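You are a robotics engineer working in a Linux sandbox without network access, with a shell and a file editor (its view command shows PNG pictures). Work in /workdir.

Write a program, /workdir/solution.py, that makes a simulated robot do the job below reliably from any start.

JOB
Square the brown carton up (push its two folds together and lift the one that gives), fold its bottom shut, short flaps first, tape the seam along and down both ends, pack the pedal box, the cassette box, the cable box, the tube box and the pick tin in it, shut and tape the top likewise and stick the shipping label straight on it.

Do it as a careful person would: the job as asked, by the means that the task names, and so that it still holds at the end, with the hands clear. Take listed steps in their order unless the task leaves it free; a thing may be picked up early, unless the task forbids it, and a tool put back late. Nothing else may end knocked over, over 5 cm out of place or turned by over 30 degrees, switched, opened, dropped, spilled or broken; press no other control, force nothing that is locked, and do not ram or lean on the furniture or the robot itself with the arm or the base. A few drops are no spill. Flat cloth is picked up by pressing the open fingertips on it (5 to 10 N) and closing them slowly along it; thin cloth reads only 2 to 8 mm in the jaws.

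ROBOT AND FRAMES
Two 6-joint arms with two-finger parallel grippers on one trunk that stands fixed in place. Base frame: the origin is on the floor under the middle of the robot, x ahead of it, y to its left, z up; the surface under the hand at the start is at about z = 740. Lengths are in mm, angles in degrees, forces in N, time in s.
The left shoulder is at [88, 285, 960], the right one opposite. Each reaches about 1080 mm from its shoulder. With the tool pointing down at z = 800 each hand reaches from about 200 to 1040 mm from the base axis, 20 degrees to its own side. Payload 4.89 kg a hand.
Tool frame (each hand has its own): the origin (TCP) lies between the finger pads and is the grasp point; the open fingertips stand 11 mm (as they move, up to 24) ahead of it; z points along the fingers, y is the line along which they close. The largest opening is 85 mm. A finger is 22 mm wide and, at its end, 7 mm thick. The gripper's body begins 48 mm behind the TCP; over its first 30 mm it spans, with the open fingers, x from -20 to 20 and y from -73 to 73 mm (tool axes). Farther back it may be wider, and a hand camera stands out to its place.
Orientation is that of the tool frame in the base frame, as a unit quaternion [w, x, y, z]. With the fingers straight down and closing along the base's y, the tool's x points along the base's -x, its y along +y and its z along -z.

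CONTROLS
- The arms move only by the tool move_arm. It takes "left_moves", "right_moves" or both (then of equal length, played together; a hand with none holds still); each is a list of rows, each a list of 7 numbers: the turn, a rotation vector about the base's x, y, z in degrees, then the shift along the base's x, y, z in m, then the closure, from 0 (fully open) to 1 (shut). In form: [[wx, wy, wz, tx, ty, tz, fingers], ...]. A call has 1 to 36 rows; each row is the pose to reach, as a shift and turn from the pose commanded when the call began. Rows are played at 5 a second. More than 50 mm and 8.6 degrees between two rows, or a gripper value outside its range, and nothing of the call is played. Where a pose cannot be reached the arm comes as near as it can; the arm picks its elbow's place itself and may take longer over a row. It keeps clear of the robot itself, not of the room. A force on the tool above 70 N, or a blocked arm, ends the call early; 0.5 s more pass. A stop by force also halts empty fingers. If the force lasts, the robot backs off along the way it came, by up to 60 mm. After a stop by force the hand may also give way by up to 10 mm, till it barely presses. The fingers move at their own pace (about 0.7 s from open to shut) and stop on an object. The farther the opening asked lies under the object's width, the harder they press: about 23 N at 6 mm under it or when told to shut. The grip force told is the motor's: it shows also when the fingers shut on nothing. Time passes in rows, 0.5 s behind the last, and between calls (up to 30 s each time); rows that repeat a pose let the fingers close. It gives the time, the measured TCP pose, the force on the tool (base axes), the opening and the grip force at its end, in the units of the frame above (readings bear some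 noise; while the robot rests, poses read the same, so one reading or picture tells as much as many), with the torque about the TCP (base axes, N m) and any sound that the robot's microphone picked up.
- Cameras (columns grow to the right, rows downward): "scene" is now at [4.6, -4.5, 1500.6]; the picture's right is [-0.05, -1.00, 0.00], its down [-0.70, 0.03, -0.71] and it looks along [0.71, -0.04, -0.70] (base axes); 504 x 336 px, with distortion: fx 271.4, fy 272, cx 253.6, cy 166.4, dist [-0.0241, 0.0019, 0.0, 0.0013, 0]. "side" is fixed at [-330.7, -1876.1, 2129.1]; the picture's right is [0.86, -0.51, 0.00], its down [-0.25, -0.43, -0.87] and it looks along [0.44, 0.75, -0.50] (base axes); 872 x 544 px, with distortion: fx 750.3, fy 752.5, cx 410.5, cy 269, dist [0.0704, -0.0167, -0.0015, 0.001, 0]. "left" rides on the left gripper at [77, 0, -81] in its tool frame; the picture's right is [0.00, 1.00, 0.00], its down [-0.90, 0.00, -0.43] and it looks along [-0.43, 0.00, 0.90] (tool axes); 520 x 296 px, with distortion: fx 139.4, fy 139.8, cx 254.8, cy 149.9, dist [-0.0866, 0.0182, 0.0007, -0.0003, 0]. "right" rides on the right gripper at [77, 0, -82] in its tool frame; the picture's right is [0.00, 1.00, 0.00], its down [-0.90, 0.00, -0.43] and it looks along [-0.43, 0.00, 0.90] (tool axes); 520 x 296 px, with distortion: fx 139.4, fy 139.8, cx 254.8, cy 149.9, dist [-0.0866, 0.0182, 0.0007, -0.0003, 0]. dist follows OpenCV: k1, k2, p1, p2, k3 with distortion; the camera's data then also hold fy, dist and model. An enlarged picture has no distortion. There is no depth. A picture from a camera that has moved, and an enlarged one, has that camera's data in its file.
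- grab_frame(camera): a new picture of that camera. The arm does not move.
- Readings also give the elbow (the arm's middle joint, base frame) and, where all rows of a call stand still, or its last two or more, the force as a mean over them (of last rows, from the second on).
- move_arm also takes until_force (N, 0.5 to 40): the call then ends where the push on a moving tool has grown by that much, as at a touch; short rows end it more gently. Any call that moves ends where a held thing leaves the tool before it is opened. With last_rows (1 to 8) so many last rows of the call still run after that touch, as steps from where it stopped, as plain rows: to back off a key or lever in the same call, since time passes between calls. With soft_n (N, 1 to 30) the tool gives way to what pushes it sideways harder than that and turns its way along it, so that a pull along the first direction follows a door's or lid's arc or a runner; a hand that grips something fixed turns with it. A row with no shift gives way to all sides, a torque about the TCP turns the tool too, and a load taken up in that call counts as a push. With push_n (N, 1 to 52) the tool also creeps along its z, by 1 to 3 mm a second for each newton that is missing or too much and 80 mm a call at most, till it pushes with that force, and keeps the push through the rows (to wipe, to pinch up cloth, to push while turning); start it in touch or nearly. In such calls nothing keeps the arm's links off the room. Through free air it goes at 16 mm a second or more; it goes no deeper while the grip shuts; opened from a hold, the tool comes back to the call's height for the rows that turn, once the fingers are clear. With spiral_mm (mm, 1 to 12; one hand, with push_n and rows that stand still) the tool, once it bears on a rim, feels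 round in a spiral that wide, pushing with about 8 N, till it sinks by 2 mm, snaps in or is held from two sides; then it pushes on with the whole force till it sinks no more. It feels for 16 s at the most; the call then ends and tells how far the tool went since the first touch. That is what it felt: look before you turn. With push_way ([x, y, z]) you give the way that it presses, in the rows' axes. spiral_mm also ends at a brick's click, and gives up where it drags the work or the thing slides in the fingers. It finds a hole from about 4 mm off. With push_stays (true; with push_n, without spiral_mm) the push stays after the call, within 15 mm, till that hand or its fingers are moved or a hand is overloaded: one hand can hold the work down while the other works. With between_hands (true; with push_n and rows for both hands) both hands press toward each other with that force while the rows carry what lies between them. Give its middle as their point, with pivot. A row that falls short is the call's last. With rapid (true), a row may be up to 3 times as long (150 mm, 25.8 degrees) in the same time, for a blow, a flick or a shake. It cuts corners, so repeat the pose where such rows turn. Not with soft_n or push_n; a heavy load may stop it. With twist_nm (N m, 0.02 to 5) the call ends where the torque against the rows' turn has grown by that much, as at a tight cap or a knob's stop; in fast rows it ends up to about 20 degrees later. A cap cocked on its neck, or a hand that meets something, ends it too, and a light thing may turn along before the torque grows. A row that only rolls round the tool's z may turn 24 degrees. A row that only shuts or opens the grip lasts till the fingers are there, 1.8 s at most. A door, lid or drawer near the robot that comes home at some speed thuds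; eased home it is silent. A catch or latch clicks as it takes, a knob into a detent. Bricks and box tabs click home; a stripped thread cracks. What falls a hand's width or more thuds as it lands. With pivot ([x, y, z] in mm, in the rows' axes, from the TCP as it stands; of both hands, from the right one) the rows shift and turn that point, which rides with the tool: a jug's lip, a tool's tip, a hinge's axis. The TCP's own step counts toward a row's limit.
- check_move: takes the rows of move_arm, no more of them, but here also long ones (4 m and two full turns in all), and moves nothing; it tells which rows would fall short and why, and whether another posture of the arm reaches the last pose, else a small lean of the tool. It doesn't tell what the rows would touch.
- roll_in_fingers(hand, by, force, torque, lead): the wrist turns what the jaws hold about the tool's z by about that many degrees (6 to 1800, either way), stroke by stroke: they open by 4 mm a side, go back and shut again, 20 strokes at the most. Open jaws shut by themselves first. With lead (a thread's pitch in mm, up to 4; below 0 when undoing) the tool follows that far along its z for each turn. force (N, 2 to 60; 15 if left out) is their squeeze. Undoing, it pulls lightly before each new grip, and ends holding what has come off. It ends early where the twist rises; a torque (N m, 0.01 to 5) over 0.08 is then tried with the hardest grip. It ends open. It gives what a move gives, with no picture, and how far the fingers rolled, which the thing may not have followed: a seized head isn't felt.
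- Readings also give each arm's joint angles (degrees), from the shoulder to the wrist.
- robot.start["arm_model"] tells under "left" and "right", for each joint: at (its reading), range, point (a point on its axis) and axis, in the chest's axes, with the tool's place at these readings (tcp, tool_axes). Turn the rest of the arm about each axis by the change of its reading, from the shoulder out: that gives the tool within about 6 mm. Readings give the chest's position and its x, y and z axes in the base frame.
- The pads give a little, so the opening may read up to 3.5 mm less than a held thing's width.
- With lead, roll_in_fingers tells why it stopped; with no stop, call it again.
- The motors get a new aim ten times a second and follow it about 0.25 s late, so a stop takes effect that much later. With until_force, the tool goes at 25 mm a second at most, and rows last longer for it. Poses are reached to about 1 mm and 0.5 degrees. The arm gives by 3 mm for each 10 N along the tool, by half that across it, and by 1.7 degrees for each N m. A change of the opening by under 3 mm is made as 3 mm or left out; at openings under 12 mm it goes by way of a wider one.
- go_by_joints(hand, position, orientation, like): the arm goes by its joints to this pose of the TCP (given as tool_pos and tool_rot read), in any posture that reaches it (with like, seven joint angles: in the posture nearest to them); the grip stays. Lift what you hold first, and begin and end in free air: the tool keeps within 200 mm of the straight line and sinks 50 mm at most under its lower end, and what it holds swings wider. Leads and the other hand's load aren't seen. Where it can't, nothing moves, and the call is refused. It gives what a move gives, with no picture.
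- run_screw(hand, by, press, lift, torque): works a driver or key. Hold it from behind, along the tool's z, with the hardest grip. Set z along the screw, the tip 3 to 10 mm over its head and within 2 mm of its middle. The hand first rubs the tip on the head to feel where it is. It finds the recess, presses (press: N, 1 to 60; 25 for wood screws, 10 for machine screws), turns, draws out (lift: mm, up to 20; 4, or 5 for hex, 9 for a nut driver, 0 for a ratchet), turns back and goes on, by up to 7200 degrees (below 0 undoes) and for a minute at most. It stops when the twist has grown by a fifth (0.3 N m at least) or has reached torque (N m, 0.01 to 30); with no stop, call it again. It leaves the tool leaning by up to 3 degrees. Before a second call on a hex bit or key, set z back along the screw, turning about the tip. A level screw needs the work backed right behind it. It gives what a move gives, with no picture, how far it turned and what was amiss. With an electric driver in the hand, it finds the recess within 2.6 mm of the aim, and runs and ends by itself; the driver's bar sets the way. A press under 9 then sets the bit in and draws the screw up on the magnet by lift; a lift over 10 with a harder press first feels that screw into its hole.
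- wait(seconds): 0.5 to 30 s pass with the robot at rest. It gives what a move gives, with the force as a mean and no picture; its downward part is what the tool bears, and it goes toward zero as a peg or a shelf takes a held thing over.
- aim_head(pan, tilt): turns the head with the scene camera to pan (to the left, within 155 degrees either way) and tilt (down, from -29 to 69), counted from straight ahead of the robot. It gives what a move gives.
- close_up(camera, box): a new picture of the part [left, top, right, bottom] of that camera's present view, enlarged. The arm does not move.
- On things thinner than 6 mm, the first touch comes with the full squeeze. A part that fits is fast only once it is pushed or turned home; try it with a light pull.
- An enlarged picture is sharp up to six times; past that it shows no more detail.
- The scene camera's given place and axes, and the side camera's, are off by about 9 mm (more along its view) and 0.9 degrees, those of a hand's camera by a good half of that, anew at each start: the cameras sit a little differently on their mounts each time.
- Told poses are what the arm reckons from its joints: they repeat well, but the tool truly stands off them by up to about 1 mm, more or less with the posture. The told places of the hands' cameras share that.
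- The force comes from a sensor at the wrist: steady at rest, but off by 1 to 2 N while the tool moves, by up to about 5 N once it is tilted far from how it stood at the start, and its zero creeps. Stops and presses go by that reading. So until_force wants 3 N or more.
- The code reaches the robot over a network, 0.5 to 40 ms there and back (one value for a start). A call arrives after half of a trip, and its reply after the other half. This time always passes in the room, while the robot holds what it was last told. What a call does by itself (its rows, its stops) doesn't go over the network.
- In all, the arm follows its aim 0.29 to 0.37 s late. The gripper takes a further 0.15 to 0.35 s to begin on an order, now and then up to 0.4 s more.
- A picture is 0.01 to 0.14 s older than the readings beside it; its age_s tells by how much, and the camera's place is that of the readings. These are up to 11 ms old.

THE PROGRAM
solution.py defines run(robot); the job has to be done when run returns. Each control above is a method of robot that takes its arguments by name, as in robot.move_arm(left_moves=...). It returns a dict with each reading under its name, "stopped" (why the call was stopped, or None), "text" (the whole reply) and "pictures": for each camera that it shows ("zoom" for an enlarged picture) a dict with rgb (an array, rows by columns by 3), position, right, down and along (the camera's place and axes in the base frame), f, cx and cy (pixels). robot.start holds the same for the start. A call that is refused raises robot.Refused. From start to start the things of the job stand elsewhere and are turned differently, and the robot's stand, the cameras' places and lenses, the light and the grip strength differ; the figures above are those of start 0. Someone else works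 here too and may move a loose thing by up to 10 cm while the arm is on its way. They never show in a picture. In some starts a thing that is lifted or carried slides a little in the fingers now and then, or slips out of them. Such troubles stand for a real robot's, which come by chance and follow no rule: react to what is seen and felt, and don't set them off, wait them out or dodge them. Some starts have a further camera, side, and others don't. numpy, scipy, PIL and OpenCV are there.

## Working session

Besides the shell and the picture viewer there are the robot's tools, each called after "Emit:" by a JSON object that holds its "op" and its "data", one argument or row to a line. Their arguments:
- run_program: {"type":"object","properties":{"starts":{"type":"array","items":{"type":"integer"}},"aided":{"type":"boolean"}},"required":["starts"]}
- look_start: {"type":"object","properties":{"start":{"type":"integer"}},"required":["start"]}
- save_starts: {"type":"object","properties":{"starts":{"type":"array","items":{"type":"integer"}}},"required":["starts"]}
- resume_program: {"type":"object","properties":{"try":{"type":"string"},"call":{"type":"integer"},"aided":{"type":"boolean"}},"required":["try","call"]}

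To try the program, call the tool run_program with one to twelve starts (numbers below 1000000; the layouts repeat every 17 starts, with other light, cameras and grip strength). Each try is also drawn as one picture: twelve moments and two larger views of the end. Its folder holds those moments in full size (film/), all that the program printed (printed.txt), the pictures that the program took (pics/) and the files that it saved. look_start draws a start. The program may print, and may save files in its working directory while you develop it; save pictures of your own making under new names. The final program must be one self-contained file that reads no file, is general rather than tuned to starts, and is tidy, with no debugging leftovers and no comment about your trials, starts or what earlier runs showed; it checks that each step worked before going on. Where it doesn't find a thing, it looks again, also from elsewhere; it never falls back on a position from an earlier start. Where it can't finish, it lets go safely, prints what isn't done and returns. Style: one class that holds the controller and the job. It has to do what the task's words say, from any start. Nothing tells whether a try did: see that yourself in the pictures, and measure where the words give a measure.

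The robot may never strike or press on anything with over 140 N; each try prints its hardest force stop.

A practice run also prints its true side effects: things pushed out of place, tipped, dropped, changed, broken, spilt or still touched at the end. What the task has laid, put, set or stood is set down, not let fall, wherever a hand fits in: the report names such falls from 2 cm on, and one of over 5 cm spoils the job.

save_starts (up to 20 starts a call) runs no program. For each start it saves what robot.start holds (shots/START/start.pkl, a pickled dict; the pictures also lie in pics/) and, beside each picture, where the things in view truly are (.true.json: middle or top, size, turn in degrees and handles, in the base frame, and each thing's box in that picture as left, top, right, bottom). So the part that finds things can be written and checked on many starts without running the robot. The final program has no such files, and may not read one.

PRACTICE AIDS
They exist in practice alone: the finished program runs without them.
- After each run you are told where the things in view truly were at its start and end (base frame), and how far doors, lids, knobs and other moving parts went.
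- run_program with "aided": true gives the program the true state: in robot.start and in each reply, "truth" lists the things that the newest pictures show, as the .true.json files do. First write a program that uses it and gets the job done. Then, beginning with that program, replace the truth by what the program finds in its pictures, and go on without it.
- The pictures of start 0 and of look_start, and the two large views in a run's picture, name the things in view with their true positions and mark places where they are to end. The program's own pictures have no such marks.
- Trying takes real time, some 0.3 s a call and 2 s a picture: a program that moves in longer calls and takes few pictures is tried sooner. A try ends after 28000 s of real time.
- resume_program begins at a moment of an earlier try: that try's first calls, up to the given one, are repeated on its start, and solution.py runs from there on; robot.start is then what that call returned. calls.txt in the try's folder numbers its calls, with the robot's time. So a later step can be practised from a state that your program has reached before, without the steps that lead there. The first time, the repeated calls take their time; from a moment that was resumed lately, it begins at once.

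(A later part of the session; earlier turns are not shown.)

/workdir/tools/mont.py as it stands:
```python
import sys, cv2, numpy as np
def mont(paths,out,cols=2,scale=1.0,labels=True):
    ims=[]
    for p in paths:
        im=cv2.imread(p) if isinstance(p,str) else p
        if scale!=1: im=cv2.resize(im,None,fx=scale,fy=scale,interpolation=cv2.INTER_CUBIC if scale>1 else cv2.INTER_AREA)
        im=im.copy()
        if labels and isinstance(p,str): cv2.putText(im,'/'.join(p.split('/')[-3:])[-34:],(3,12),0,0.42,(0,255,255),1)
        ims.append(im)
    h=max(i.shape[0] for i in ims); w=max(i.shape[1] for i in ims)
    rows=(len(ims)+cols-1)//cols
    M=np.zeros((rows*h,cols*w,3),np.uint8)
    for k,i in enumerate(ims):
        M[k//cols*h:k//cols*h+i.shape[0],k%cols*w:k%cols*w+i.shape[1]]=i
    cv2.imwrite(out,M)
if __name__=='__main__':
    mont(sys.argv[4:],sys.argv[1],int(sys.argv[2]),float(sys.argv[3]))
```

```bash
cd /workdir && cat dev.py && cat tmp/whole.py && cat tools/off.py && ls runs/072_start46 | head -30 && grep -n -i "slip\|left the tool\|gun" runs/072_start46/notes.txt | head -20
```

```text
import time, pickle, traceback
import packer
from packer import *
np.set_printoptions(precision=1, suppress=True, linewidth=220)
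def fmt(v):
    if isinstance(v,(float,np.floating)): return f'{v:.2f}' if abs(v)<2 else f'{v:.1f}'
    if isinstance(v,Place): return f'({v.p[0]:.0f},{v.p[1]:.0f},{v.yaw:.1f})'
    if isinstance(v,(tuple,list)): return '('+' '.join(fmt(x) for x in v)+')'
    return str(v)
class Dev(CartonPacker):
    verbose=False
    def __init__(s, robot):
        s.T={}; s.n=0; s.t0=time.time(); s.collect(robot.start); s.fmax=0; super().__init__(robot)
    def collect(s,r):
        for t in r.get('truth') or []: s.T[t['name'].replace('brown carton ','')]=dict(t,stamp=s.n)
    def call(s,control,**a):
        s.n+=1; r=super().call(control,**a); s.collect(r)
        side='left hand' in (r.get('stopped') or '') and 'left the tool' in r['stopped'] and LEFT not in s.loads
        if r.get('stopped') and 'by as much as was asked' not in r['stopped'] and not side: print(f'[{s.n}] STOP',r['stopped'][:150])
        if control=='move_arm' and 'short' in r['text']: print(f'[{s.n}] SHORT',[l[:200] for l in r['text'].split('\n') if 'short' in l])
        h=[l for l in r['text'].split('\n') if 'heard' in l and 'rip' not in l]
        if h: (s.note if 'snap' in h[0] else s.log)(h[0][:80])
        if r.get('stopped') and 'left the tool' in r['stopped'] and s.loads and not side:
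            s.log('SLIP',[l.name for l in s.loads.values()],[s.pose(k).p for k in s.loads],'since',r['t']-s.gripped)
        if not s.loads and 't' in r: s.gripped=r['t']
        if s.trace and control=='move_arm': s.snap()
        return r
    trace=None
    def snap(s):
        cam,p,span=s.trace; n=s.n; s.T0=dict(s.T); v=s.look(cam,p,span); cv2.imwrite(f'tr_{n:03d}.png',v.rgb[...,::-1].clip(0,255)); s.n=n
        new={k:t for k,t in s.T.items() if t['stamp']>n}
        t=new.get('inside'); fl=' '.join(f"{k.replace(' flap','').replace('bottom','b').replace('top','t')}={t['now']:.0f}" for k,t in sorted(new.items()) if 'flap' in k and abs(t['now'])>3)
        s.log('F',s.force(LEFT),s.force(RIGHT),t and (vec(*t['top'][:2]),t['yaw']),fl)
        for t in new.values(): t['stamp']=n
    def note(s,*a):
        line=' '.join([f"[{s.n}] t={s.state['t']:.0f}",*map(fmt,a)])
        print(line,file=open('notes.txt','a'))
        if s.verbose and a[0]!='glance': print(line)
    def log(s,*a): print(f"[{s.n}] t={s.state['t']:.0f}",*map(fmt,a))
    def true(s,k,key='centre'): return vec(*s.T[k][key])-Z*s.table
    def true_flat(s):
        t=s.T['inside']; return Place(vec(*t['top'][:2],0)+rot(Z,t['yaw']+90)@vec(45,-75,0),t['yaw']+90)
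    def true_gun(s):
        t=s.T['red tape gun']; return Place(vec(*t['handles'][0])-Z*s.table,t['yaw'])
    def glance(s,name,*a,**k):
        sight=s.sights[name]; fits=[]
        def spy(view,p):
            f=sight.spot(view,p); fits.append(f); return f
        s.sights[name]=sight._replace(spot=spy)
        try: r=super().glance(name,*a,**k)
        finally: s.sights[name]=sight
        s.note('glance',name,*([fits[-1].place,fits[-1].fit] if fits[-1] else []))
        s.misses+=r is None
        if (r is None and s.misses<6 and not (name==LABEL and s.level)) or (name in s.watch): s.log('see' if r else 'MISS',name,*([fits[-1].place,fits[-1].fit] if fits[-1] else []))
        return r
    watch=(); misses=0
    def play(s,first=0,last=99):
        for k,(name,step) in enumerate(s.steps()):
            if first<=k<=last:
                try: step()
                except Exception:
                    s.log('FAILED',k,traceback.format_exc()[-500:]); return False
                s.note('DONE',k,name,f'real {time.time()-s.t0:.0f}',*([s.wall()] if s.T else []))
                pickle.dump({a:getattr(s,a,None) for a in KEEP},open(f'state{k}.pkl','wb'))
        s.log('ALL DONE'); return True
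    def push_folds(s,flat,*a):
        if s.T: s.note('flat err',err(flat,s.true_flat()))
        return super().push_folds(flat,*a)
    def check_grip_on_gun(s):
        g=super().check_grip_on_gun(); s.note('gun grip',s.first_hub,g.p-gun_grip().p,angle_between(g,gun_grip())); return g
    def inspect(s,point):
        old=dict(s.boxes); super().inspect(point)
        for k,b in s.boxes.items():
            if b is not old.get(k): s.note('inspect',k,b.p,b.size,rotvec(b.R))
    def drift(s,place):
        seen=s.glance(CARTON)
        return seen and ((seen.p-place.p)@rot(Z,place.yaw),seen.yaw-place.yaw)
    def calibrate(s):
        super().calibrate(); s.note('mounts',np.concatenate(list(s.mounts.values())))
    def wall(s):
        k=max(('left wall','right wall','back wall'),key=lambda k:s.T.get(k,{'stamp':-1})['stamp']); t=s.T.get(k)
        return t and ('wall',t['now'] if k!='back wall' else 180-t['now'])
    def restore(s,run,k):
        for a,v in pickle.load(open(f'/workdir/runs/{run}/state{k}.pkl','rb')).items(): setattr(s,a,v)
KEEP='boxes table aim lenses gains mounts places level height hold work_spot turning_spot gun_home'.split()
def err(a,b,period=360): return f"({(a.p-b.p)[0]:.1f},{(a.p-b.p)[1]:.1f},{wrap(a.yaw-b.yaw,period):.1f})"

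class Dropper(Dev):
    """emulates slips: drops[name]=share of the way from the tray to the entry (>1: on the way down)"""
    drops={}
    def stow(s,item,grasp):
        if item.name in s.drops:
            share=s.drops.pop(item.name); _,box,goal=best_slot(grasp,[b for b in s.boxes.values() if abs(b.p[0])<78 and abs(b.p[1])<114])
            a=s.aim[LEFT]; e=placed(s.places[CARTON],raised(goal,OVER_FLAPS+grasp.grip.p[2]))._replace(opening=a.opening)
            s.loads.pop(LEFT); way=[between(a,e,k) for k in np.linspace(0,1,12)[1:]]+[e]*3
            k=int(share*11); way=[w._replace(opening=OPEN if i>=k-2 else a.opening) for i,w in enumerate(way)]
            s.go(LEFT,*way); raise RuntimeError('emulated drop of '+item.name)
        super().stow(item,grasp)
    def inspect(s,point):
        n=s.n; super().inspect(point); c=s.places[CARTON]; S=getattr(s,'S',[]); s.S=S; truth={}
        for it in ITEMS:
            t=s.T.get(it.name)
            if t and t['stamp']>n:
                truth[it.name]=tr=((vec(*t['centre'])-Z*s.table-c.p)@rot(Z,c.yaw),t['size'],round(wrap(t['yaw']-c.yaw,180)),t['tilt'])
                s.note('   true',it.name,*tr)
        S.append((s.n,c,truth)); pickle.dump(S,open('inspections.pkl','wb'))
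    def packing(s,items=ITEMS):
        for item in items:
            try: s.attempt(s.pack_item,item,iter([s.pick]+4*[s.retrieve]),tries=4)
            except RuntimeError as e: s.log('FAILED',item.name,e); s.release(LEFT); continue
            b=s.boxes[item.name]; s.log('packed',item.name,b.p,b.size)
import sys; sys.path.insert(0,'/workdir')
from dev import *
def run(robot):
    s=Dev(robot); s.play()
import sys,json,pickle,glob,os; sys.path[:0]=['/workdir','/workdir/tools']
from packer import *
import packer
from mont import mont
np.set_printoptions(precision=1,suppress=True,linewidth=200)
def rundir(r): return glob.glob(f'/workdir/runs/{r}*')[0]
def state(r,k=0): return pickle.load(open(f'{rundir(r)}/state{k}.pkl','rb'))
def load(r,n,cam=SCENE,st=None):
    st=st or state(r); f=glob.glob(f'{rundir(r)}/pics/{int(n):03d}_*.png')[0]; j=json.load(open(f[:-4]+'.json'))
    rgb=cv2.imread(f)[...,::-1].astype(np.float32)*st['gains'].get(cam,1)
    v=View(rgb.astype(np.float32),vec(*j['position'])-Z*st['table'],np.column_stack([j[a] for a in('right','down','along')]),j['f'],vec(j['cx'],j['cy']))
    return remounted(v,st['mounts'][cam])
def bgr(v): return np.ascontiguousarray(v.rgb.clip(0,255).astype(np.uint8)[...,::-1])
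def dots(im,v,pts,c=(0,255,0)):
    for p in project(v,np.reshape(pts,(-1,3))): cv2.circle(im,(int(p[0]*8),int(p[1]*8)),6,c,-1,cv2.LINE_AA,3)
    return im
def show(ims,cols=3,w=490):
    if os.path.exists('/workdir/tmp/m.png'): os.remove('/workdir/tmp/m.png')
    mont([cv2.resize(i,(w,int(i.shape[0]*w/i.shape[1])),interpolation=cv2.INTER_AREA) for i in ims],'/workdir/tmp/m.png',cols)
def picmap(r):
    """call number -> picture number"""
    d=rundir(r); fs=[int(os.path.basename(f)[:3]) for f in sorted(glob.glob(d+'/pics/*.png'))]; fs=[f for f in fs if f]
    cs=[int(l.split()[0]) for l in open(d+'/calls.txt') if 'close_up' in l or 'grab_frame' in l]
    return dict(zip(cs[::-1],fs[::-1]))
def pic(r,call,cam=SCENE,st=None): return load(r,picmap(r)[call],cam,st)
def logged(r,word): return [int(l[1:l.index(']')]) for l in open(rundir(r)+('/notes.txt' if os.path.exists(rundir(r)+'/notes.txt') else '/printed.txt')) if l.startswith('[') and word in l]
calls.txt
film
film.png
notes.txt
pics
printed.txt
solution.py
state0.pkl
state1.pkl
state2.pkl
state3.pkl
state4.pkl
state5.pkl
state6.pkl
state7.pkl
state8.pkl
1:[7] t=5 glance tape gun (677,-304,6.7) 0.90
16:[47] t=21 glance tape gun (678,-302,6.7) 0.91
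19:[57] t=37 glance tape gun (678,-302,6.7) 0.91
44:[136] t=184 glance tape gun (677,-302,6.7) 0.91
45:[138] t=193 glance tape gun (677,-302,6.9) 0.84
46:[145] t=207 glance tape gun (677,-254,-8.4) 0.88
47:[147] t=214 glance tape gun (677,-254,-8.1) 0.82
48:[157] t=229 gun grip [-0.5 -1.2  1.  -0.4] [ 0.9 -1.   0.9  0.8]
58:[185] t=278 gun grip [-0.5 -1.2  1.  -0.4] [ 0.9 -2.   2.1 -1.1]
61:[200] t=315 glance tape gun (676,-254,-8.7) 0.88
62:[202] t=318 glance tape gun (676,-254,-8.4) 0.74
63:[209] t=332 glance tape gun (678,-301,7.2) 0.91
127:[416] t=667 glance tape gun (678,-301,7.2) 0.91
128:[418] t=671 glance tape gun (678,-301,7.3) 0.84
129:[425] t=686 glance tape gun (678,-251,-9.2) 0.89
130:[427] t=692 glance tape gun (677,-251,-8.4) 0.82
131:[438] t=710 glance tape gun (670,-286,3.0) 0.91
132:[440] t=714 glance tape gun (670,-286,3.0) 0.84
133:[447] t=727 glance tape gun (671,-251,-8.5) 0.88
134:[449] t=733 glance tape gun (671,-251,-8.0) 0.83
```

```bash
cd /workdir && sed -n 349,620p src/1_head.py
```

```text
            cost = (cramped(room, 5) + cramped(30, slant) + (size[1] - size[0]).clip(0) - depth / 8
                    + np.sum((vec(pitch, lean, shift) / (10, 10, 10)) ** 2))
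            options.append((cost, room, grasp, pose))
    return min(options, key=lambda option: option[0])[1:]


def best_slot(grasp, packed):
    """Where a held item stands lowest and firmly with room for the hand: that room, its box and the hand's pose.

    Near an end wall the hand leans away from it, and the item comes down on its inner edge.
    """
    (length, width, height), obstacles, options = grasp.size, packed + carton_walls(), []
    cells = grid(HALF_WIDTH, HALF_LENGTH, 3).reshape(-1, 3)
    columns = cells + Z * np.arange(0, 120, 2.0)[:, None, None]
    heights = np.max([np.full(len(cells), INNER_FLOOR),
                      *(np.max(columns[..., 2] * (gap_to(box, columns) < 1), 0) for box in packed)], 0)
    for x, y in product((-9, 6, 12), range(-90, 91, 3)):
        offsets = cells[:, :2] - (x, y)
        under = np.all(np.abs(offsets) < (length / 2 + 3, width / 2 + 3), 1)
        on = heights[under].max()
        bearing = offsets[under & (heights > on - 6)]
        footing = min(*bearing.max(0), *-bearing.min(0))
        for lean in np.sign(y) * vec(0, 8, 17):
            R, edge = rot(X, lean), Y * np.sign(lean) * width / 2
            pose = Pose(vec(x, y, on) - edge + R @ (grasp.grip.p + edge), R @ grasp.grip.R, min(OPEN, width + 8))
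            room = hand_gap(pose, obstacles)
            cost = (3 * cramped(room, 5) + cramped(footing, 14) + cramped(HEADROOM - 4, on + height)
                    + cramped(HALF_LENGTH - 12, abs(y) + width / 2) + on / 4 - abs(y + 1) / 8 + abs(x - 6) / 10
                    + abs(lean) / 16)
            options.append((cost, room, Box(vec(x, y, on + height / 2), np.eye(3), grasp.size), pose))
    return min(options, key=lambda option: option[0])[1:]


def raised(pose, height):
    """A pose drawn back along the fingers, to a height."""
    return Pose(pose.p + pose.R[:, 2] * (height - pose.p[2]) / pose.R[2, 2], pose.R)


# ---------------------------------------------------------------------------------------- pictures

def remounted(view, error):
    """The view from a camera that sits off its told place by a shift and a turn."""
    return view._replace(origin=view.origin + view.axes @ error[:3], axes=view.axes @ turned(error[3:]))


def seen_from(frame, view):
    """The view in a thing's own frame."""
    back = rot(Z, -frame.yaw)
    return view._replace(origin=back @ (view.origin - frame.p), axes=back @ view.axes)


def project(view, points):
    local = (np.asarray(points, float) - view.origin) @ view.axes
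    return view.centre + view.f * local[..., :2] / np.maximum(local[..., 2:], 1.0)


def on_level(view, pixels, level):
    """Where the rays of some pixels meet a height."""
    flat = (np.asarray(pixels, float) - view.centre) / view.f
    rays = np.concatenate([flat, np.ones_like(flat[..., :1])], -1) @ view.axes.T
    return view.origin + rays * (level - view.origin[2]) / rays[..., 2:]


def sample(view, image, points):
    """The values of an image that belongs to the view, at a list or a grid of points."""
    pixels = project(view, points).astype(np.float32)
    values = cv2.remap(image, pixels[None] if pixels.ndim == 2 else pixels, None, cv2.INTER_LINEAR)
    return values[0] if pixels.ndim == 2 else values


def grid(half_x, half_y, spacing):
    """Level points with an odd number of rows (along x) and columns (along y)."""
    x, y = (np.arange(-round(half / spacing), round(half / spacing) + 1) * spacing for half in (half_x, half_y))
    return np.stack(np.broadcast_arrays(x[:, None], y, 0.0), -1)


def blur(image, sigma):
    return cv2.GaussianBlur(image, (0, 0), sigma)


def morph(mask, operation, size):
    kernel = cv2.getStructuringElement(cv2.MORPH_ELLIPSE, (size, size))
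    return cv2.morphologyEx(mask.astype(np.uint8), operation, kernel) > 0


def grooves(grey):
    """How much darker thin lines are than what lies beside them."""
    return cv2.morphologyEx(blur(np.log(grey + 8), 0.6), cv2.MORPH_BLACKHAT, np.ones((9, 9)))


def hsv(rgb):
    return np.moveaxis(cv2.cvtColor(blur(rgb, 0.7), cv2.COLOR_RGB2HSV), -1, 0)


def coloured(rgb, colour):
    hue, saturation, value = hsv(rgb)
    if colour == "white":
        return (saturation < 0.26) & (value > 100)
    if colour == "wood":
        return (hue > 18) & (hue < 43) & (saturation > 0.26) & (saturation < 0.68) & (value > 45)
    return (value > 28) & np.any([((hue - low) % 360 < high - low) & (saturation > least)
                                  for low, high, least in COLOURS[colour]], 0)


def lit(rgb, colour):
    hue, saturation, value = hsv(rgb)
    low, high, least = LIT_COLOURS[colour]
    hue = hue + 33 - np.median(np.append(hue[coloured(rgb, "wood")], 33))
    return ((hue - low) % 360 < high - low) & (saturation * value > least) & (value > 75)


def blobs(mask, count):
    """The largest patches of a mask that lie wholly in the picture, with the print on them filled in."""
    mask = morph(morph(mask, cv2.MORPH_OPEN, 2), cv2.MORPH_CLOSE, 5)
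    contours = cv2.findContours(mask.astype(np.uint8), cv2.RETR_EXTERNAL, cv2.CHAIN_APPROX_SIMPLE)[0]
    whole = [contour for contour in contours if np.all((contour > 1) & (contour < vec(*mask.shape[::-1]) - 2))]
    largest = sorted(whole, key=cv2.contourArea, reverse=True)[:count]
    return [cv2.drawContours(np.zeros(mask.shape, np.uint8), [contour], 0, 1, -1) > 0
            for contour in largest if cv2.contourArea(contour) > 60]


def silhouette(view, solids):
    canvas = np.zeros(view.rgb.shape[:2], np.uint8)
    for corners in solids:
        pixels = np.clip(project(view, corners) * 16, -3e4, 3e4).astype(np.int32)
        cv2.fillConvexPoly(canvas, cv2.convexHull(pixels), 1, cv2.LINE_8, 4)
    return canvas > 0


def fit_solids(view, mask, hidden, solids, starts):
    """The place at which convex solids cover a mask best, and the share that they have in common."""
    seen, level = ~hidden | mask, starts[0].p[2]

    def overlap(state):
        place = Place(vec(state[0], state[1], level), state[2])
        shape = silhouette(view, [at(place, solid) for solid in solids])
        return np.count_nonzero(shape & mask) / np.count_nonzero(shape & seen | mask)

    rough = [climb(overlap, (*start.p[:2], start.yaw), (8, 8, 10), 0) for start in starts]
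    state, fit = climb(overlap, max(rough, key=lambda result: result[1])[0], (4, 4, 4))
    return Found(Place(vec(state[0], state[1], level), state[2]), fit)


def middle_of(view, mask, level):
    return on_level(view, np.argwhere(mask).mean(0)[::-1], level)


def spot_block(view, colour, size, floor):
    """The block of this colour and size that stands on the floor."""
    hidden = hsv(view.rgb)[2] < 28
    if colour != "white":
        for other in COLOURS.keys() - {colour}:
            hidden |= morph(coloured(view.rgb, other), cv2.MORPH_CLOSE, 7)
    found = []
    for mask in blobs(coloured(view.rgb, colour), 5):
        middle = middle_of(view, mask, floor + size[2] / 2)
        starts = [Place(middle, yaw) for yaw in (-60, -15, 30, 75)]
        if 0.4 < mask.sum() / (1 + silhouette(view, [middle + block(size)]).sum()) < 2:
            place, fit = fit_solids(view, mask, hidden, [block(size)], starts)
            found.append(Found(Place(place.p, wrap(place.yaw, 180)), fit))
    return max(found, key=lambda one: one.fit, default=None)


def without_tools(view, places):
    """The view with the tape gun and the label's feeder blacked out, which have the colours of items."""
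    tools = [at(places[GUN], block((310, 130, 60), (94, 17, 0))), at(places[LABEL], block((170, 125, 80), -Z * 37))]
    return view._replace(rgb=view.rgb * ~silhouette(view, tools)[..., None])


def spot_item(view, item):
    """An item that stands on the tray: by its colour, then more exactly by its edges."""
    found = spot_block(view, item.colour, item.size, TRAY_FLOOR)
    return found and found._replace(place=spot_box(view, found.place, item.size, 6, 3).place)


def beyond_outline(view, points, pixels):
    """How far some pixels lie outside the convex outline of some points, at the points' distance."""
    hull = project(view, points)
    hull = hull[cv2.convexHull(hull.astype(np.float32), returnPoints=False)[:, 0]]
    normals = (np.roll(hull, -1, 0) - hull) @ [[0, -1], [1, 0]]
    normals /= np.linalg.norm(normals, axis=1, keepdims=True)
    scale = np.linalg.norm(points.mean(0) - view.origin) / view.f
    return scale * np.max(pixels @ normals.T - np.sum(hull * normals, 1), 1)


def fit_box(rims, size, near):
    """The box whose outline or top passes through the rim points of each view, and the share that it meets.

    Points that lie inside count little, as glare or another thing may hide the box there.
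    """
    def misses(box):
        whole = corners(box)
        top, gaps = whole[np.argsort(whole[:, 2])[4:]], []
        for view, rim in rims:
            outer, inner = (beyond_outline(view, part, rim) - 0.5 for part in (whole, top))
            gaps.append(np.maximum(outer, -np.abs(inner)))
        return np.concatenate(gaps)

    def box_of(state, sides):
        tilt = turned(vec(*state[4:], 0)) if len(state) > 4 else np.eye(3)
        return Box(state[:3], tilt @ rot(Z, state[3]), sides)

    def residuals(state, sides, give):
        gaps = misses(box_of(state, sides))
        return np.where(gaps > 0, gaps, give * np.arctan(gaps / give))

    def refined(state, sides):
        for give in (10, 1.5):
            result = least_squares(residuals, state, args=(sides, give), method="lm", x_scale=3, max_nfev=150)
            state = result.x
        return np.mean(result.fun ** 2), state, sides

    faces = {size[first:] + size[:first] for first in range(3)}
    level = [refined(vec(*near, yaw), sides) for sides, yaw in product(faces, (0, 45, 90, 135))]
    tilted = [refined(vec(*state, 0, 0), sides) for _, state, sides in sorted(level, key=lambda fit: fit[0])[:6]]
    box = box_of(*min(level + tilted, key=lambda fit: fit[0] if len(fit[1]) == 4 else 1.3 * fit[0] + 1.0)[1:])
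    return Found(box, np.mean(np.abs(misses(box)) < 2.5))


def rim_of(mask):
    """Evenly spaced pixels round the convex hull of a mask."""
    hull = cv2.convexHull(np.argwhere(mask)[:, ::-1].astype(np.int32))[:, 0]
    return np.vstack([line(start, end, 1) for start, end in zip(hull, np.roll(hull, 1, 0))])[::8]


def spot_in_space(views, item):
    """An item that may lie any way and on anything, by its colour in two or more views from above."""
    patches = [[(middle_of(view, patch, 40), patch) for patch in blobs(lit(view.rgb, item.colour), 4)]
               for view in views]
    found, tried = [], []
    for middle, _ in (patch for seen in patches for patch in seen[:2]):
        masks = [np.any([patch for other, patch in seen if np.linalg.norm(other - middle) < 80], 0) for seen in patches]
        rims = [(view, rim_of(mask)) for view, mask in zip(views, masks) if np.sum(mask) > 400]
        if len(rims) >= 2 and all(np.linalg.norm(other - middle) > 50 for other in tried):
            tried.append(middle)
            found.append(fit_box(rims, item.size, middle))
    return max(found, key=lambda one: one.fit, default=None)


def spot_gun(view, last):
    """The tape gun on the table, by its red hub and handle; where it was last, a hand may hide part of it."""
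    patches, starts = blobs(coloured(view.rgb, "red"), 6), [last] if last else []
    for hub, handle in permutations(patches, 2):
        grip = middle_of(view, handle, GUN_LEVEL)
        x, y, _ = middle_of(view, hub, GUN_LEVEL + GUN_HUB[2]) - grip
        if abs(np.hypot(x, y) - np.hypot(*GUN_HUB[:2])) < 30:
            starts.append(Place(grip, np.degrees(np.arctan2(y, x) - np.arctan2(GUN_HUB[1], GUN_HUB[0]))))
    _, saturation, value = hsv(view.rgb)
    hidden = (value < 60) | (saturation < 0.26) | coloured(view.rgb, "teal")
    solids, found = [GUN_HUB + ring(35), block((133, 19, 28), (8, -1, 0))], []
    for start in starts:
        shape = silhouette(view, [at(start, solid) for solid in solids])
        mask = np.any([patch for patch in patches if np.any(patch & shape)], 0)
        if np.sum(mask) > 0.25 * shape.sum():
            found.append(fit_solids(view, mask, hidden, solids, [start]))
    return max(found, key=lambda one: one.fit, default=None)


def hub_offset(view, hand):
    """How far the held gun's hub is shifted and pitched from its due place, by the dark groove round it."""
    dark, grip = grooves(view.rgb[..., 0]).clip(0, 0.4), gun_grip()

    def along_groove(image, offset):
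        points = GUN_HUB + offset[:3] + ring(35) @ rot(Y, offset[3]).T
        return sample(view, image, hand.p + (points - grip.p) @ grip.R @ hand.R.T)

    soft, sharp = blur(dark, 2.5), blur(dark, 0.8)
    starts = sorted((vec(x, 0, z, 0) for x, z in product(range(-30, 31, 3), range(-45, 25, 3))),
                    key=lambda offset: -along_groove(soft, offset).mean())
    offset, _ = max((climb(lambda trial: along_groove(sharp, trial).mean(), start, (2, 2, 2, 2))
                     for start in starts[:8]), key=lambda result: result[1])
    return offset * (np.mean(along_groove(sharp, offset) > 0.08) > 0.85)
```

```bash
cd /workdir && sed -n 620,800p src/1_head.py; sed -n 1,50p src/2_robot.py
```

```text
    return offset * (np.mean(along_groove(sharp, offset) > 0.08) > 0.85)


def spot_flat_carton(view, around):
    """The flat carton, by its outline: card is paler in colour than the wood around it.

    Its y points to the side of the two slots in its upper layer, and its bottom flaps to its -x.
    """
    level, spacing = 11.0, 4.0
    red, green, blue = np.moveaxis(np.log(blur(view.rgb, 1.0) + 4), -1, 0)
    pallor = 2 * (green - red) + blue - green
    brown = morph(coloured(view.rgb, "wood"), cv2.MORPH_OPEN, 5)
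    weight = brown.astype(np.float32)
    pallor = np.where(brown, pallor - blur(pallor * weight, 30) / (blur(weight, 30) + 1e-3), 0).clip(-0.1, 0.1)
    rim = outline(FLAT_HALF_WIDTH, FLAT_HALF_LENGTH, spacing)
    outward = np.sign(rim) * (np.abs(rim) >= (FLAT_HALF_WIDTH, FLAT_HALF_LENGTH, 1))

    points = vec(*around[:2], level) + grid(460, 460, spacing)
    plan, best = blur(sample(view, pallor, points), 1.2), (-np.inf, None)
    for yaw in range(0, 180, 3):
        kernel = np.zeros((125, 125), np.float32)
        for sign in (1, -1):
            cells = np.round((rim - outward * 9 * sign) @ rot(Z, yaw).T / spacing).astype(int) + 62
            np.add.at(kernel, (cells[:, 0], cells[:, 1]), sign)
        response = cv2.filter2D(plan, -1, kernel, borderType=cv2.BORDER_CONSTANT)[60:-60, 60:-60]
        if response.max() > best[0]:
            best = response.max(), (*points[60:-60, 60:-60].reshape(-1, 3)[response.argmax()][:2], yaw)
    pallor[~brown] = -0.1

    def contrast(state, width):
        place = Place(vec(*state[:2], level), state[2])
        return np.mean([sample(view, pallor, at(place, rim - outward * gap))
                        - sample(view, pallor, at(place, rim + outward * gap)) for gap in range(1, width, 2)], 0)

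    state, _ = climb(lambda trial: contrast(trial, 6).sum(), best[1], (3, 3, 1.5))
    steps = contrast(state, 12) > 0.03
    fit = min(steps[(outward @ side) > 0].mean() for side in (X, Y, -X, -Y))

    dark = grooves(view.rgb.mean(2))
    slots = np.vstack([grid(30, 8, 1) + vec(x, SLOT_PLACE, 0) for x in (-88, 88)])
    depths = [sample(view, dark, at(Place(vec(*state[:2], level), state[2] + flip), slots)).max(1).mean()
              for flip in (0, 180)]
    place = Place(vec(*state[:2], 0), wrap(state[2] + 180 * np.argmax(depths)))
    return Found(place, fit if max(depths) > 1.5 * min(depths) else 0.0)


def facing_edges(view, place, size):
    """Short runs of four points along those edges of a box that the camera can see."""
    eye, half, runs = (view.origin - place.p) @ rot(Z, place.yaw), vec(*size) / 2, []
    for a, b in combinations(block(size), 2):
        if np.count_nonzero(a != b) == 1 and np.any((a == b) & (eye * np.sign(a) > half)):
            runs.append(np.linspace(a, b, 4 * max(1, int(np.linalg.norm(b - a) / 18)) + 2)[1:-1].reshape(-1, 4, 3))
    return np.vstack(runs)


def spot_box(view, near, size, reach, swing):
    """A box within some reach and swing of a place, by the edges that it shows."""
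    red, green, blue = np.moveaxis(np.log(view.rgb + 8), -1, 0)
    look, runs = np.dstack([green, 2 * (red - green), blue - green]), facing_edges(view, near, size)

    def edge_meter(sigma):
        smooth = blur(look, sigma) * sigma / 8
        slopes = [cv2.Sobel(smooth, -1, *order) for order in ((1, 0), (0, 1))]

        def meter(states):
            turns = Rotation.from_rotvec(np.radians(states[:, 2:]) * Z).as_matrix()
            middles = np.column_stack([states[:, :2], np.full(len(states), near.p[2])])
            points = runs.reshape(-1, 3) @ turns.transpose(0, 2, 1) + middles[:, None]
            pixels = project(view, points).reshape(len(states), -1, 4, 2)
            along = pixels[:, :, -1] - pixels[:, :, 0]
            along /= np.linalg.norm(along, axis=-1, keepdims=True)
            dx, dy = (sample(view, slope, points).reshape(len(states), -1, 4, 3) for slope in slopes)
            across = dx.mean(2) * along[..., 1:] - dy.mean(2) * along[..., :1]
            return np.linalg.norm(across, axis=-1) / (np.sqrt((dx ** 2 + dy ** 2).sum(-1)).mean(-1) + 0.03)

        return meter

    shifts, swings = np.arange(-reach, reach + 1, 6.0), np.arange(-swing, swing + 1, 3.0)
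    states = np.array(list(product(shifts, shifts, swings))) + (*near.p[:2], near.yaw)
    rough, fine = edge_meter(3.0), edge_meter(1.0)
    scores = np.concatenate([rough(part).mean(1) for part in np.array_split(states, len(states) // 2000 + 1)])
    state, _ = max((climb(lambda trial: fine(trial[None]).mean(), start, (2, 2, 1))
                    for start in states[np.argsort(-scores)[:5]]), key=lambda result: result[1])
    return Found(Place(vec(*state[:2], near.p[2]), state[2]), np.mean(fine(state[None]) > 0.3))


def match_patch(anchor, view, patch, half_size):
    """Where another view shows a level patch of the anchor view, or None."""
    spacing, search = 0.7, 45

    def detail(source, margin):
        plan = sample(source, source.rgb.mean(2), at(patch, grid(*(vec(*half_size) + margin), spacing)))
        return blur(plan, 1.0) - blur(plan, 7.0)

    plan, pattern = detail(view, search), detail(anchor, 0)
    energy, strength = cv2.matchTemplate(plan ** 2, np.ones_like(pattern), cv2.TM_CCORR), np.sum(pattern ** 2)
    response = cv2.matchTemplate(plan, pattern, cv2.TM_CCORR) / np.sqrt((energy + 0.02 * strength) * strength)
    _, peak, _, (column, row) = cv2.minMaxLoc(response)
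    if peak < 0.5 or not (0 < row < response.shape[0] - 1 and 0 < column < response.shape[1] - 1):
        return None
    fine = [(before - after) / (2 * (before + after - 2 * peak))
            for before, _, after in (response[row - 1:row + 2, column], response[row, column - 1:column + 2])]
    shift = (vec(row, column) + fine - (vec(*response.shape) - 1) / 2) * spacing
    return at(patch, (*shift, 0))


def tape_cover(view, carton, start, end):
    """The share of a line on the carton that looks unlike the bare card to either side of it."""
    look, way = np.log(blur(view.rgb, 1.5) + 4), line(start, end)
    tape, card = (np.mean([sample(view, look, at(carton, way + X * x)) for x in offsets], 0)
                  for offsets in ((-10, 10), (-48, 48)))
    return np.mean(np.linalg.norm(tape - card, axis=1) > 0.07)


def mount_errors(marks, anchors, views):
    """The cameras' shifts and turns that bring their views of the marks together, or None."""
    errors = {camera: np.zeros(6) for camera in (SCENE, LEFT, RIGHT)}
    trust = np.outer((1, 1.6, 1.6), (0.06, 0.06, 0.025, 0.6, 0.6, 0.6)).ravel()

    def misfits(values):
        trial = dict(zip(errors, values.reshape(3, 6)))
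        gaps = [on_level(remounted(anchors[hand], trial[SCENE]), anchor_pixel, level)
                - on_level(remounted(view, trial[hand]), pixel, level)
                for hand, anchor_pixel, view, pixel, level in matches]
        return np.concatenate([gap[:2] for gap in gaps] + [values * trust])

    for loss in ("soft_l1", "cauchy", "cauchy"):
        matches = []
        for hand in SIDE:
            anchor = remounted(anchors[hand], errors[SCENE])
            for (patch, half_size), view in product(marks[hand], views[hand]):
                pixel, level = project(anchors[hand], patch.p), patch.p[2]
                mounted = remounted(view, errors[hand])
                point = match_patch(anchor, mounted, patch._replace(p=on_level(anchor, pixel, level)), half_size)
                if point is not None:
                    matches.append((hand, pixel, view, project(mounted, point), level))
        solution = least_squares(misfits, np.concatenate(list(errors.values())), loss=loss)
        errors = dict(zip(errors, solution.x.reshape(3, 6)))
    close = np.linalg.norm(solution.fun[:-18].reshape(-1, 2), axis=1) < 0.8
    agreeing = [match[0] for match, good in zip(matches, close) if good]
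    return errors if agreeing.count(LEFT) >= 5 and agreeing.count(RIGHT) >= 3 else None


def room_around(view, mask, discs):
    """A function that gives how far points on the table are from a mask and from some discs."""
    spacing, points = 5.0, MIDDLE + grid(400, 500, 5.0)
    taken = sample(view, morph(mask, cv2.MORPH_OPEN, 3).astype(np.float32), points) > 0.5
    for middle, radius in discs:
        taken |= np.linalg.norm((points - middle)[..., :2], axis=-1) < radius
    room = spacing * (distance_transform_edt(~taken) - distance_transform_edt(taken))
    return lambda spots: map_coordinates(room, (np.atleast_2d(spots) - points[0, 0]).T[:2] / spacing,
                                         order=1, mode="nearest")


def front_edge(view):
    """Where the bright table top ends toward the robot."""
    points = vec(560, 0, 0) + grid(190, 250, 2.0)
    profile = np.median(sample(view, view.rgb.mean(2), points), 1)
    steps = np.correlate(profile, np.repeat((-1, 1), 10), "valid")
    return points[np.argmax(steps) + 10, 0, 0]


def cramped(room, needed):
    return np.mean(np.maximum(needed - room, 0) ** 2)


def sliding_route(start, goal, crowding):
    """Places, at most 10 degrees apart, by which the flat carton gets to the goal with most room."""
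    routes, shortest = [], wrap(goal.yaw - start.yaw)
    for turn in (shortest, shortest - 360 * np.sign(shortest)):
        count = int(max(abs(turn) / 10, distance(start, goal) / 40)) + 1
        route, total = [start], 0.0
        for index in range(1, count):
            yaw = start.yaw + turn * index / count
            straight = route[-1].p + (goal.p - route[-1].p) / (count + 1 - index)

            def cost(state):
                middle = vec(*state, 0)
                return crowding(Place(middle, yaw)) + np.sum(((middle - straight) / 12) ** 2)

            state, score = climb(lambda trial: -cost(trial), straight[:2], (16, 16), 2)


class CartonPacker:
    """The controller of both arms, and the job. Whatever goes wrong is raised as a RuntimeError."""

    def __init__(self, robot):
        self.robot, self.state, self.heard = robot, robot.start, ""
        self.table = 740.0
        self.aim = {hand: self.pose(hand) for hand in SIDE}
        self.loads, self.hold = {}, None
        self.lenses, self.gains = {}, {}
        self.mounts = {camera: np.zeros(6) for camera in (SCENE, LEFT, RIGHT)}
        self.boxes = {}  # the items as seen from above, in the carton's frame
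        self.places, self.work_spot, self.turning_spot = {}, None, None
        self.gun_home, self.first_hub = None, None
        self.level, self.height = 0.0, 0.0  # of the standing carton: its walls' middle and their top
        self.sights = {item.name: Sight(lambda view, _, item=item: spot_item(without_tools(view, self.places), item),
                                        300, 0.72, LEFT, 450) for item in ITEMS}
        self.sights.update({
            LABEL: Sight(lambda view, _: spot_block(view, "white", LABEL_SIZE, LABEL_LEVEL), 340, 0.75, RIGHT, -450),
            GUN: Sight(lambda view, _: spot_gun(view, self.places.get(GUN)), 560, 0.6, RIGHT, -300),
            FLAT: Sight(spot_flat_carton, 620, 0.4, RIGHT, 0),
            CARTON: Sight(self.spot_carton, 560, 0.5, RIGHT, 0)})

    # -------------------------------------------------------------------------------------- motion

    def call(self, control, **arguments):
        try:
            reply = getattr(self.robot, control)(**arguments)
        except self.robot.Refused as refusal:
            raise RuntimeError(f"{control} was refused: {refusal}") from refusal
        if "left_tool_pos" in reply:
            self.state = reply
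        self.heard += " ".join(row for row in reply["text"].splitlines() if "heard" in row)
        return reply

    def pose(self, hand):
        w, x, y, z = self.state[hand + "_tool_rot"]
        return Pose(vec(*self.state[hand + "_tool_pos"]) - Z * self.table,
                    Rotation.from_quat([x, y, z, w]).as_matrix(), self.state[hand + "_grip_width"])

    def force(self, hand):
        return vec(*self.state[hand + "_wrist_force"])

    def settle(self, *hands):
        """Count the next moves from where the hands are."""
        for hand in hands:
            self.aim[hand] = self.pose(hand)._replace(opening=self.aim[hand].opening)

    def rows(self, hand, poses):
```

```bash
cd /workdir && cat runs/072_start46/printed.txt | head; cut -c1-100 runs/076_start56/calls.txt | sed -n 385,433p | tr '\n' ';'; grep -h "SLIP" runs/*/printed.txt | sort | uniq | head -30
```

```text
[433] STOP stopped in row 5 (right hand): the held thing left the tool; the commanded pose is now the measured one
[433] t=701 SLIP (tape gun) ([ 723.6 -258.8   99.8]) since 2.7
Trying again: the tape gun slipped out of the fingers.
[550] t=926 ALL DONE
385 612.0 s move_arm;386 615.1 s move_arm;387 617.1 s move_arm;388 617.1 s grab_frame;389 617.2 s close_up;390 619.4 s move_arm;391 620.6 s move_arm;392 622.1 s move_arm;393 623.1 s move_arm;394 624.9 s move_arm;395 625.7 s move_arm;396 631.0 s move_arm;397 631.0 s close_up;398 634.0 s move_arm;399 634.0 s close_up;400 638.3 s move_arm;401 640.1 s move_arm;402 643.3 s move_arm;403 645.2 s move_arm;404 646.2 s move_arm;405 649.2 s move_arm;406 649.3 s close_up;407 654.8 s move_arm;408 654.8 s close_up;409 655.9 s move_arm;410 657.9 s move_arm;411 658.7 s move_arm;412 660.5 s move_arm;413 661.6 s move_arm;414 667.6 s move_arm;415 667.6 s close_up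;416 673.3 s move_arm;417 673.4 s close_up;418 674.4 s move_arm;419 676.5 s move_arm;420 677.3 s move_arm;421 679.1 s move_arm;422 680.1 s move_arm;423 686.2 s move_arm;424 686.2 s close_up;425 691.9 s move_arm;426 691.9 s close_up;427 693.0 s move_arm;428 694.9 s move_arm;429 695.8 s move_arm;430 698.6 s move_arm;431 700.4 s move_arm;432 701.6 s move_arm;433 708.9 s move_arm;[163] t=251 SLIP (tape gun) ([498.9 141.4 280.2]) since 55.4
[163] t=253 SLIP {'right': 'tape gun'} ([515.8 147.2 296.3]) since 47.2
[180] t=287 SLIP (tape gun) ([489.9 160.9 274.8]) since 52.2
[238] t=391 SLIP (pedal box) ([719.5  11.9 275.7]) since 6.5
[245] t=402 SLIP (tape gun) ([ 653.5 -150.4  347.4]) since 58.2
[290] t=483 SLIP {'right': 'tape gun'} ([ 601.7 -341.2  100.4]) since 2.1
[297] t=464 SLIP (cable box) ([726.9 392.7 238.4]) since 1.80
[346] t=613 SLIP {'right': 'tape gun'} ([529.1 163.  208.5]) since 52.4
[41] t=252 SLIP {'right': 'tape gun'} ([515.9 146.9 297.7]) since 47.5
[433] t=701 SLIP (tape gun) ([ 723.6 -258.8   99.8]) since 2.7
[8] t=386 SLIP (pedal box) ([823.9 439.9 163.2]) since 1.40
```

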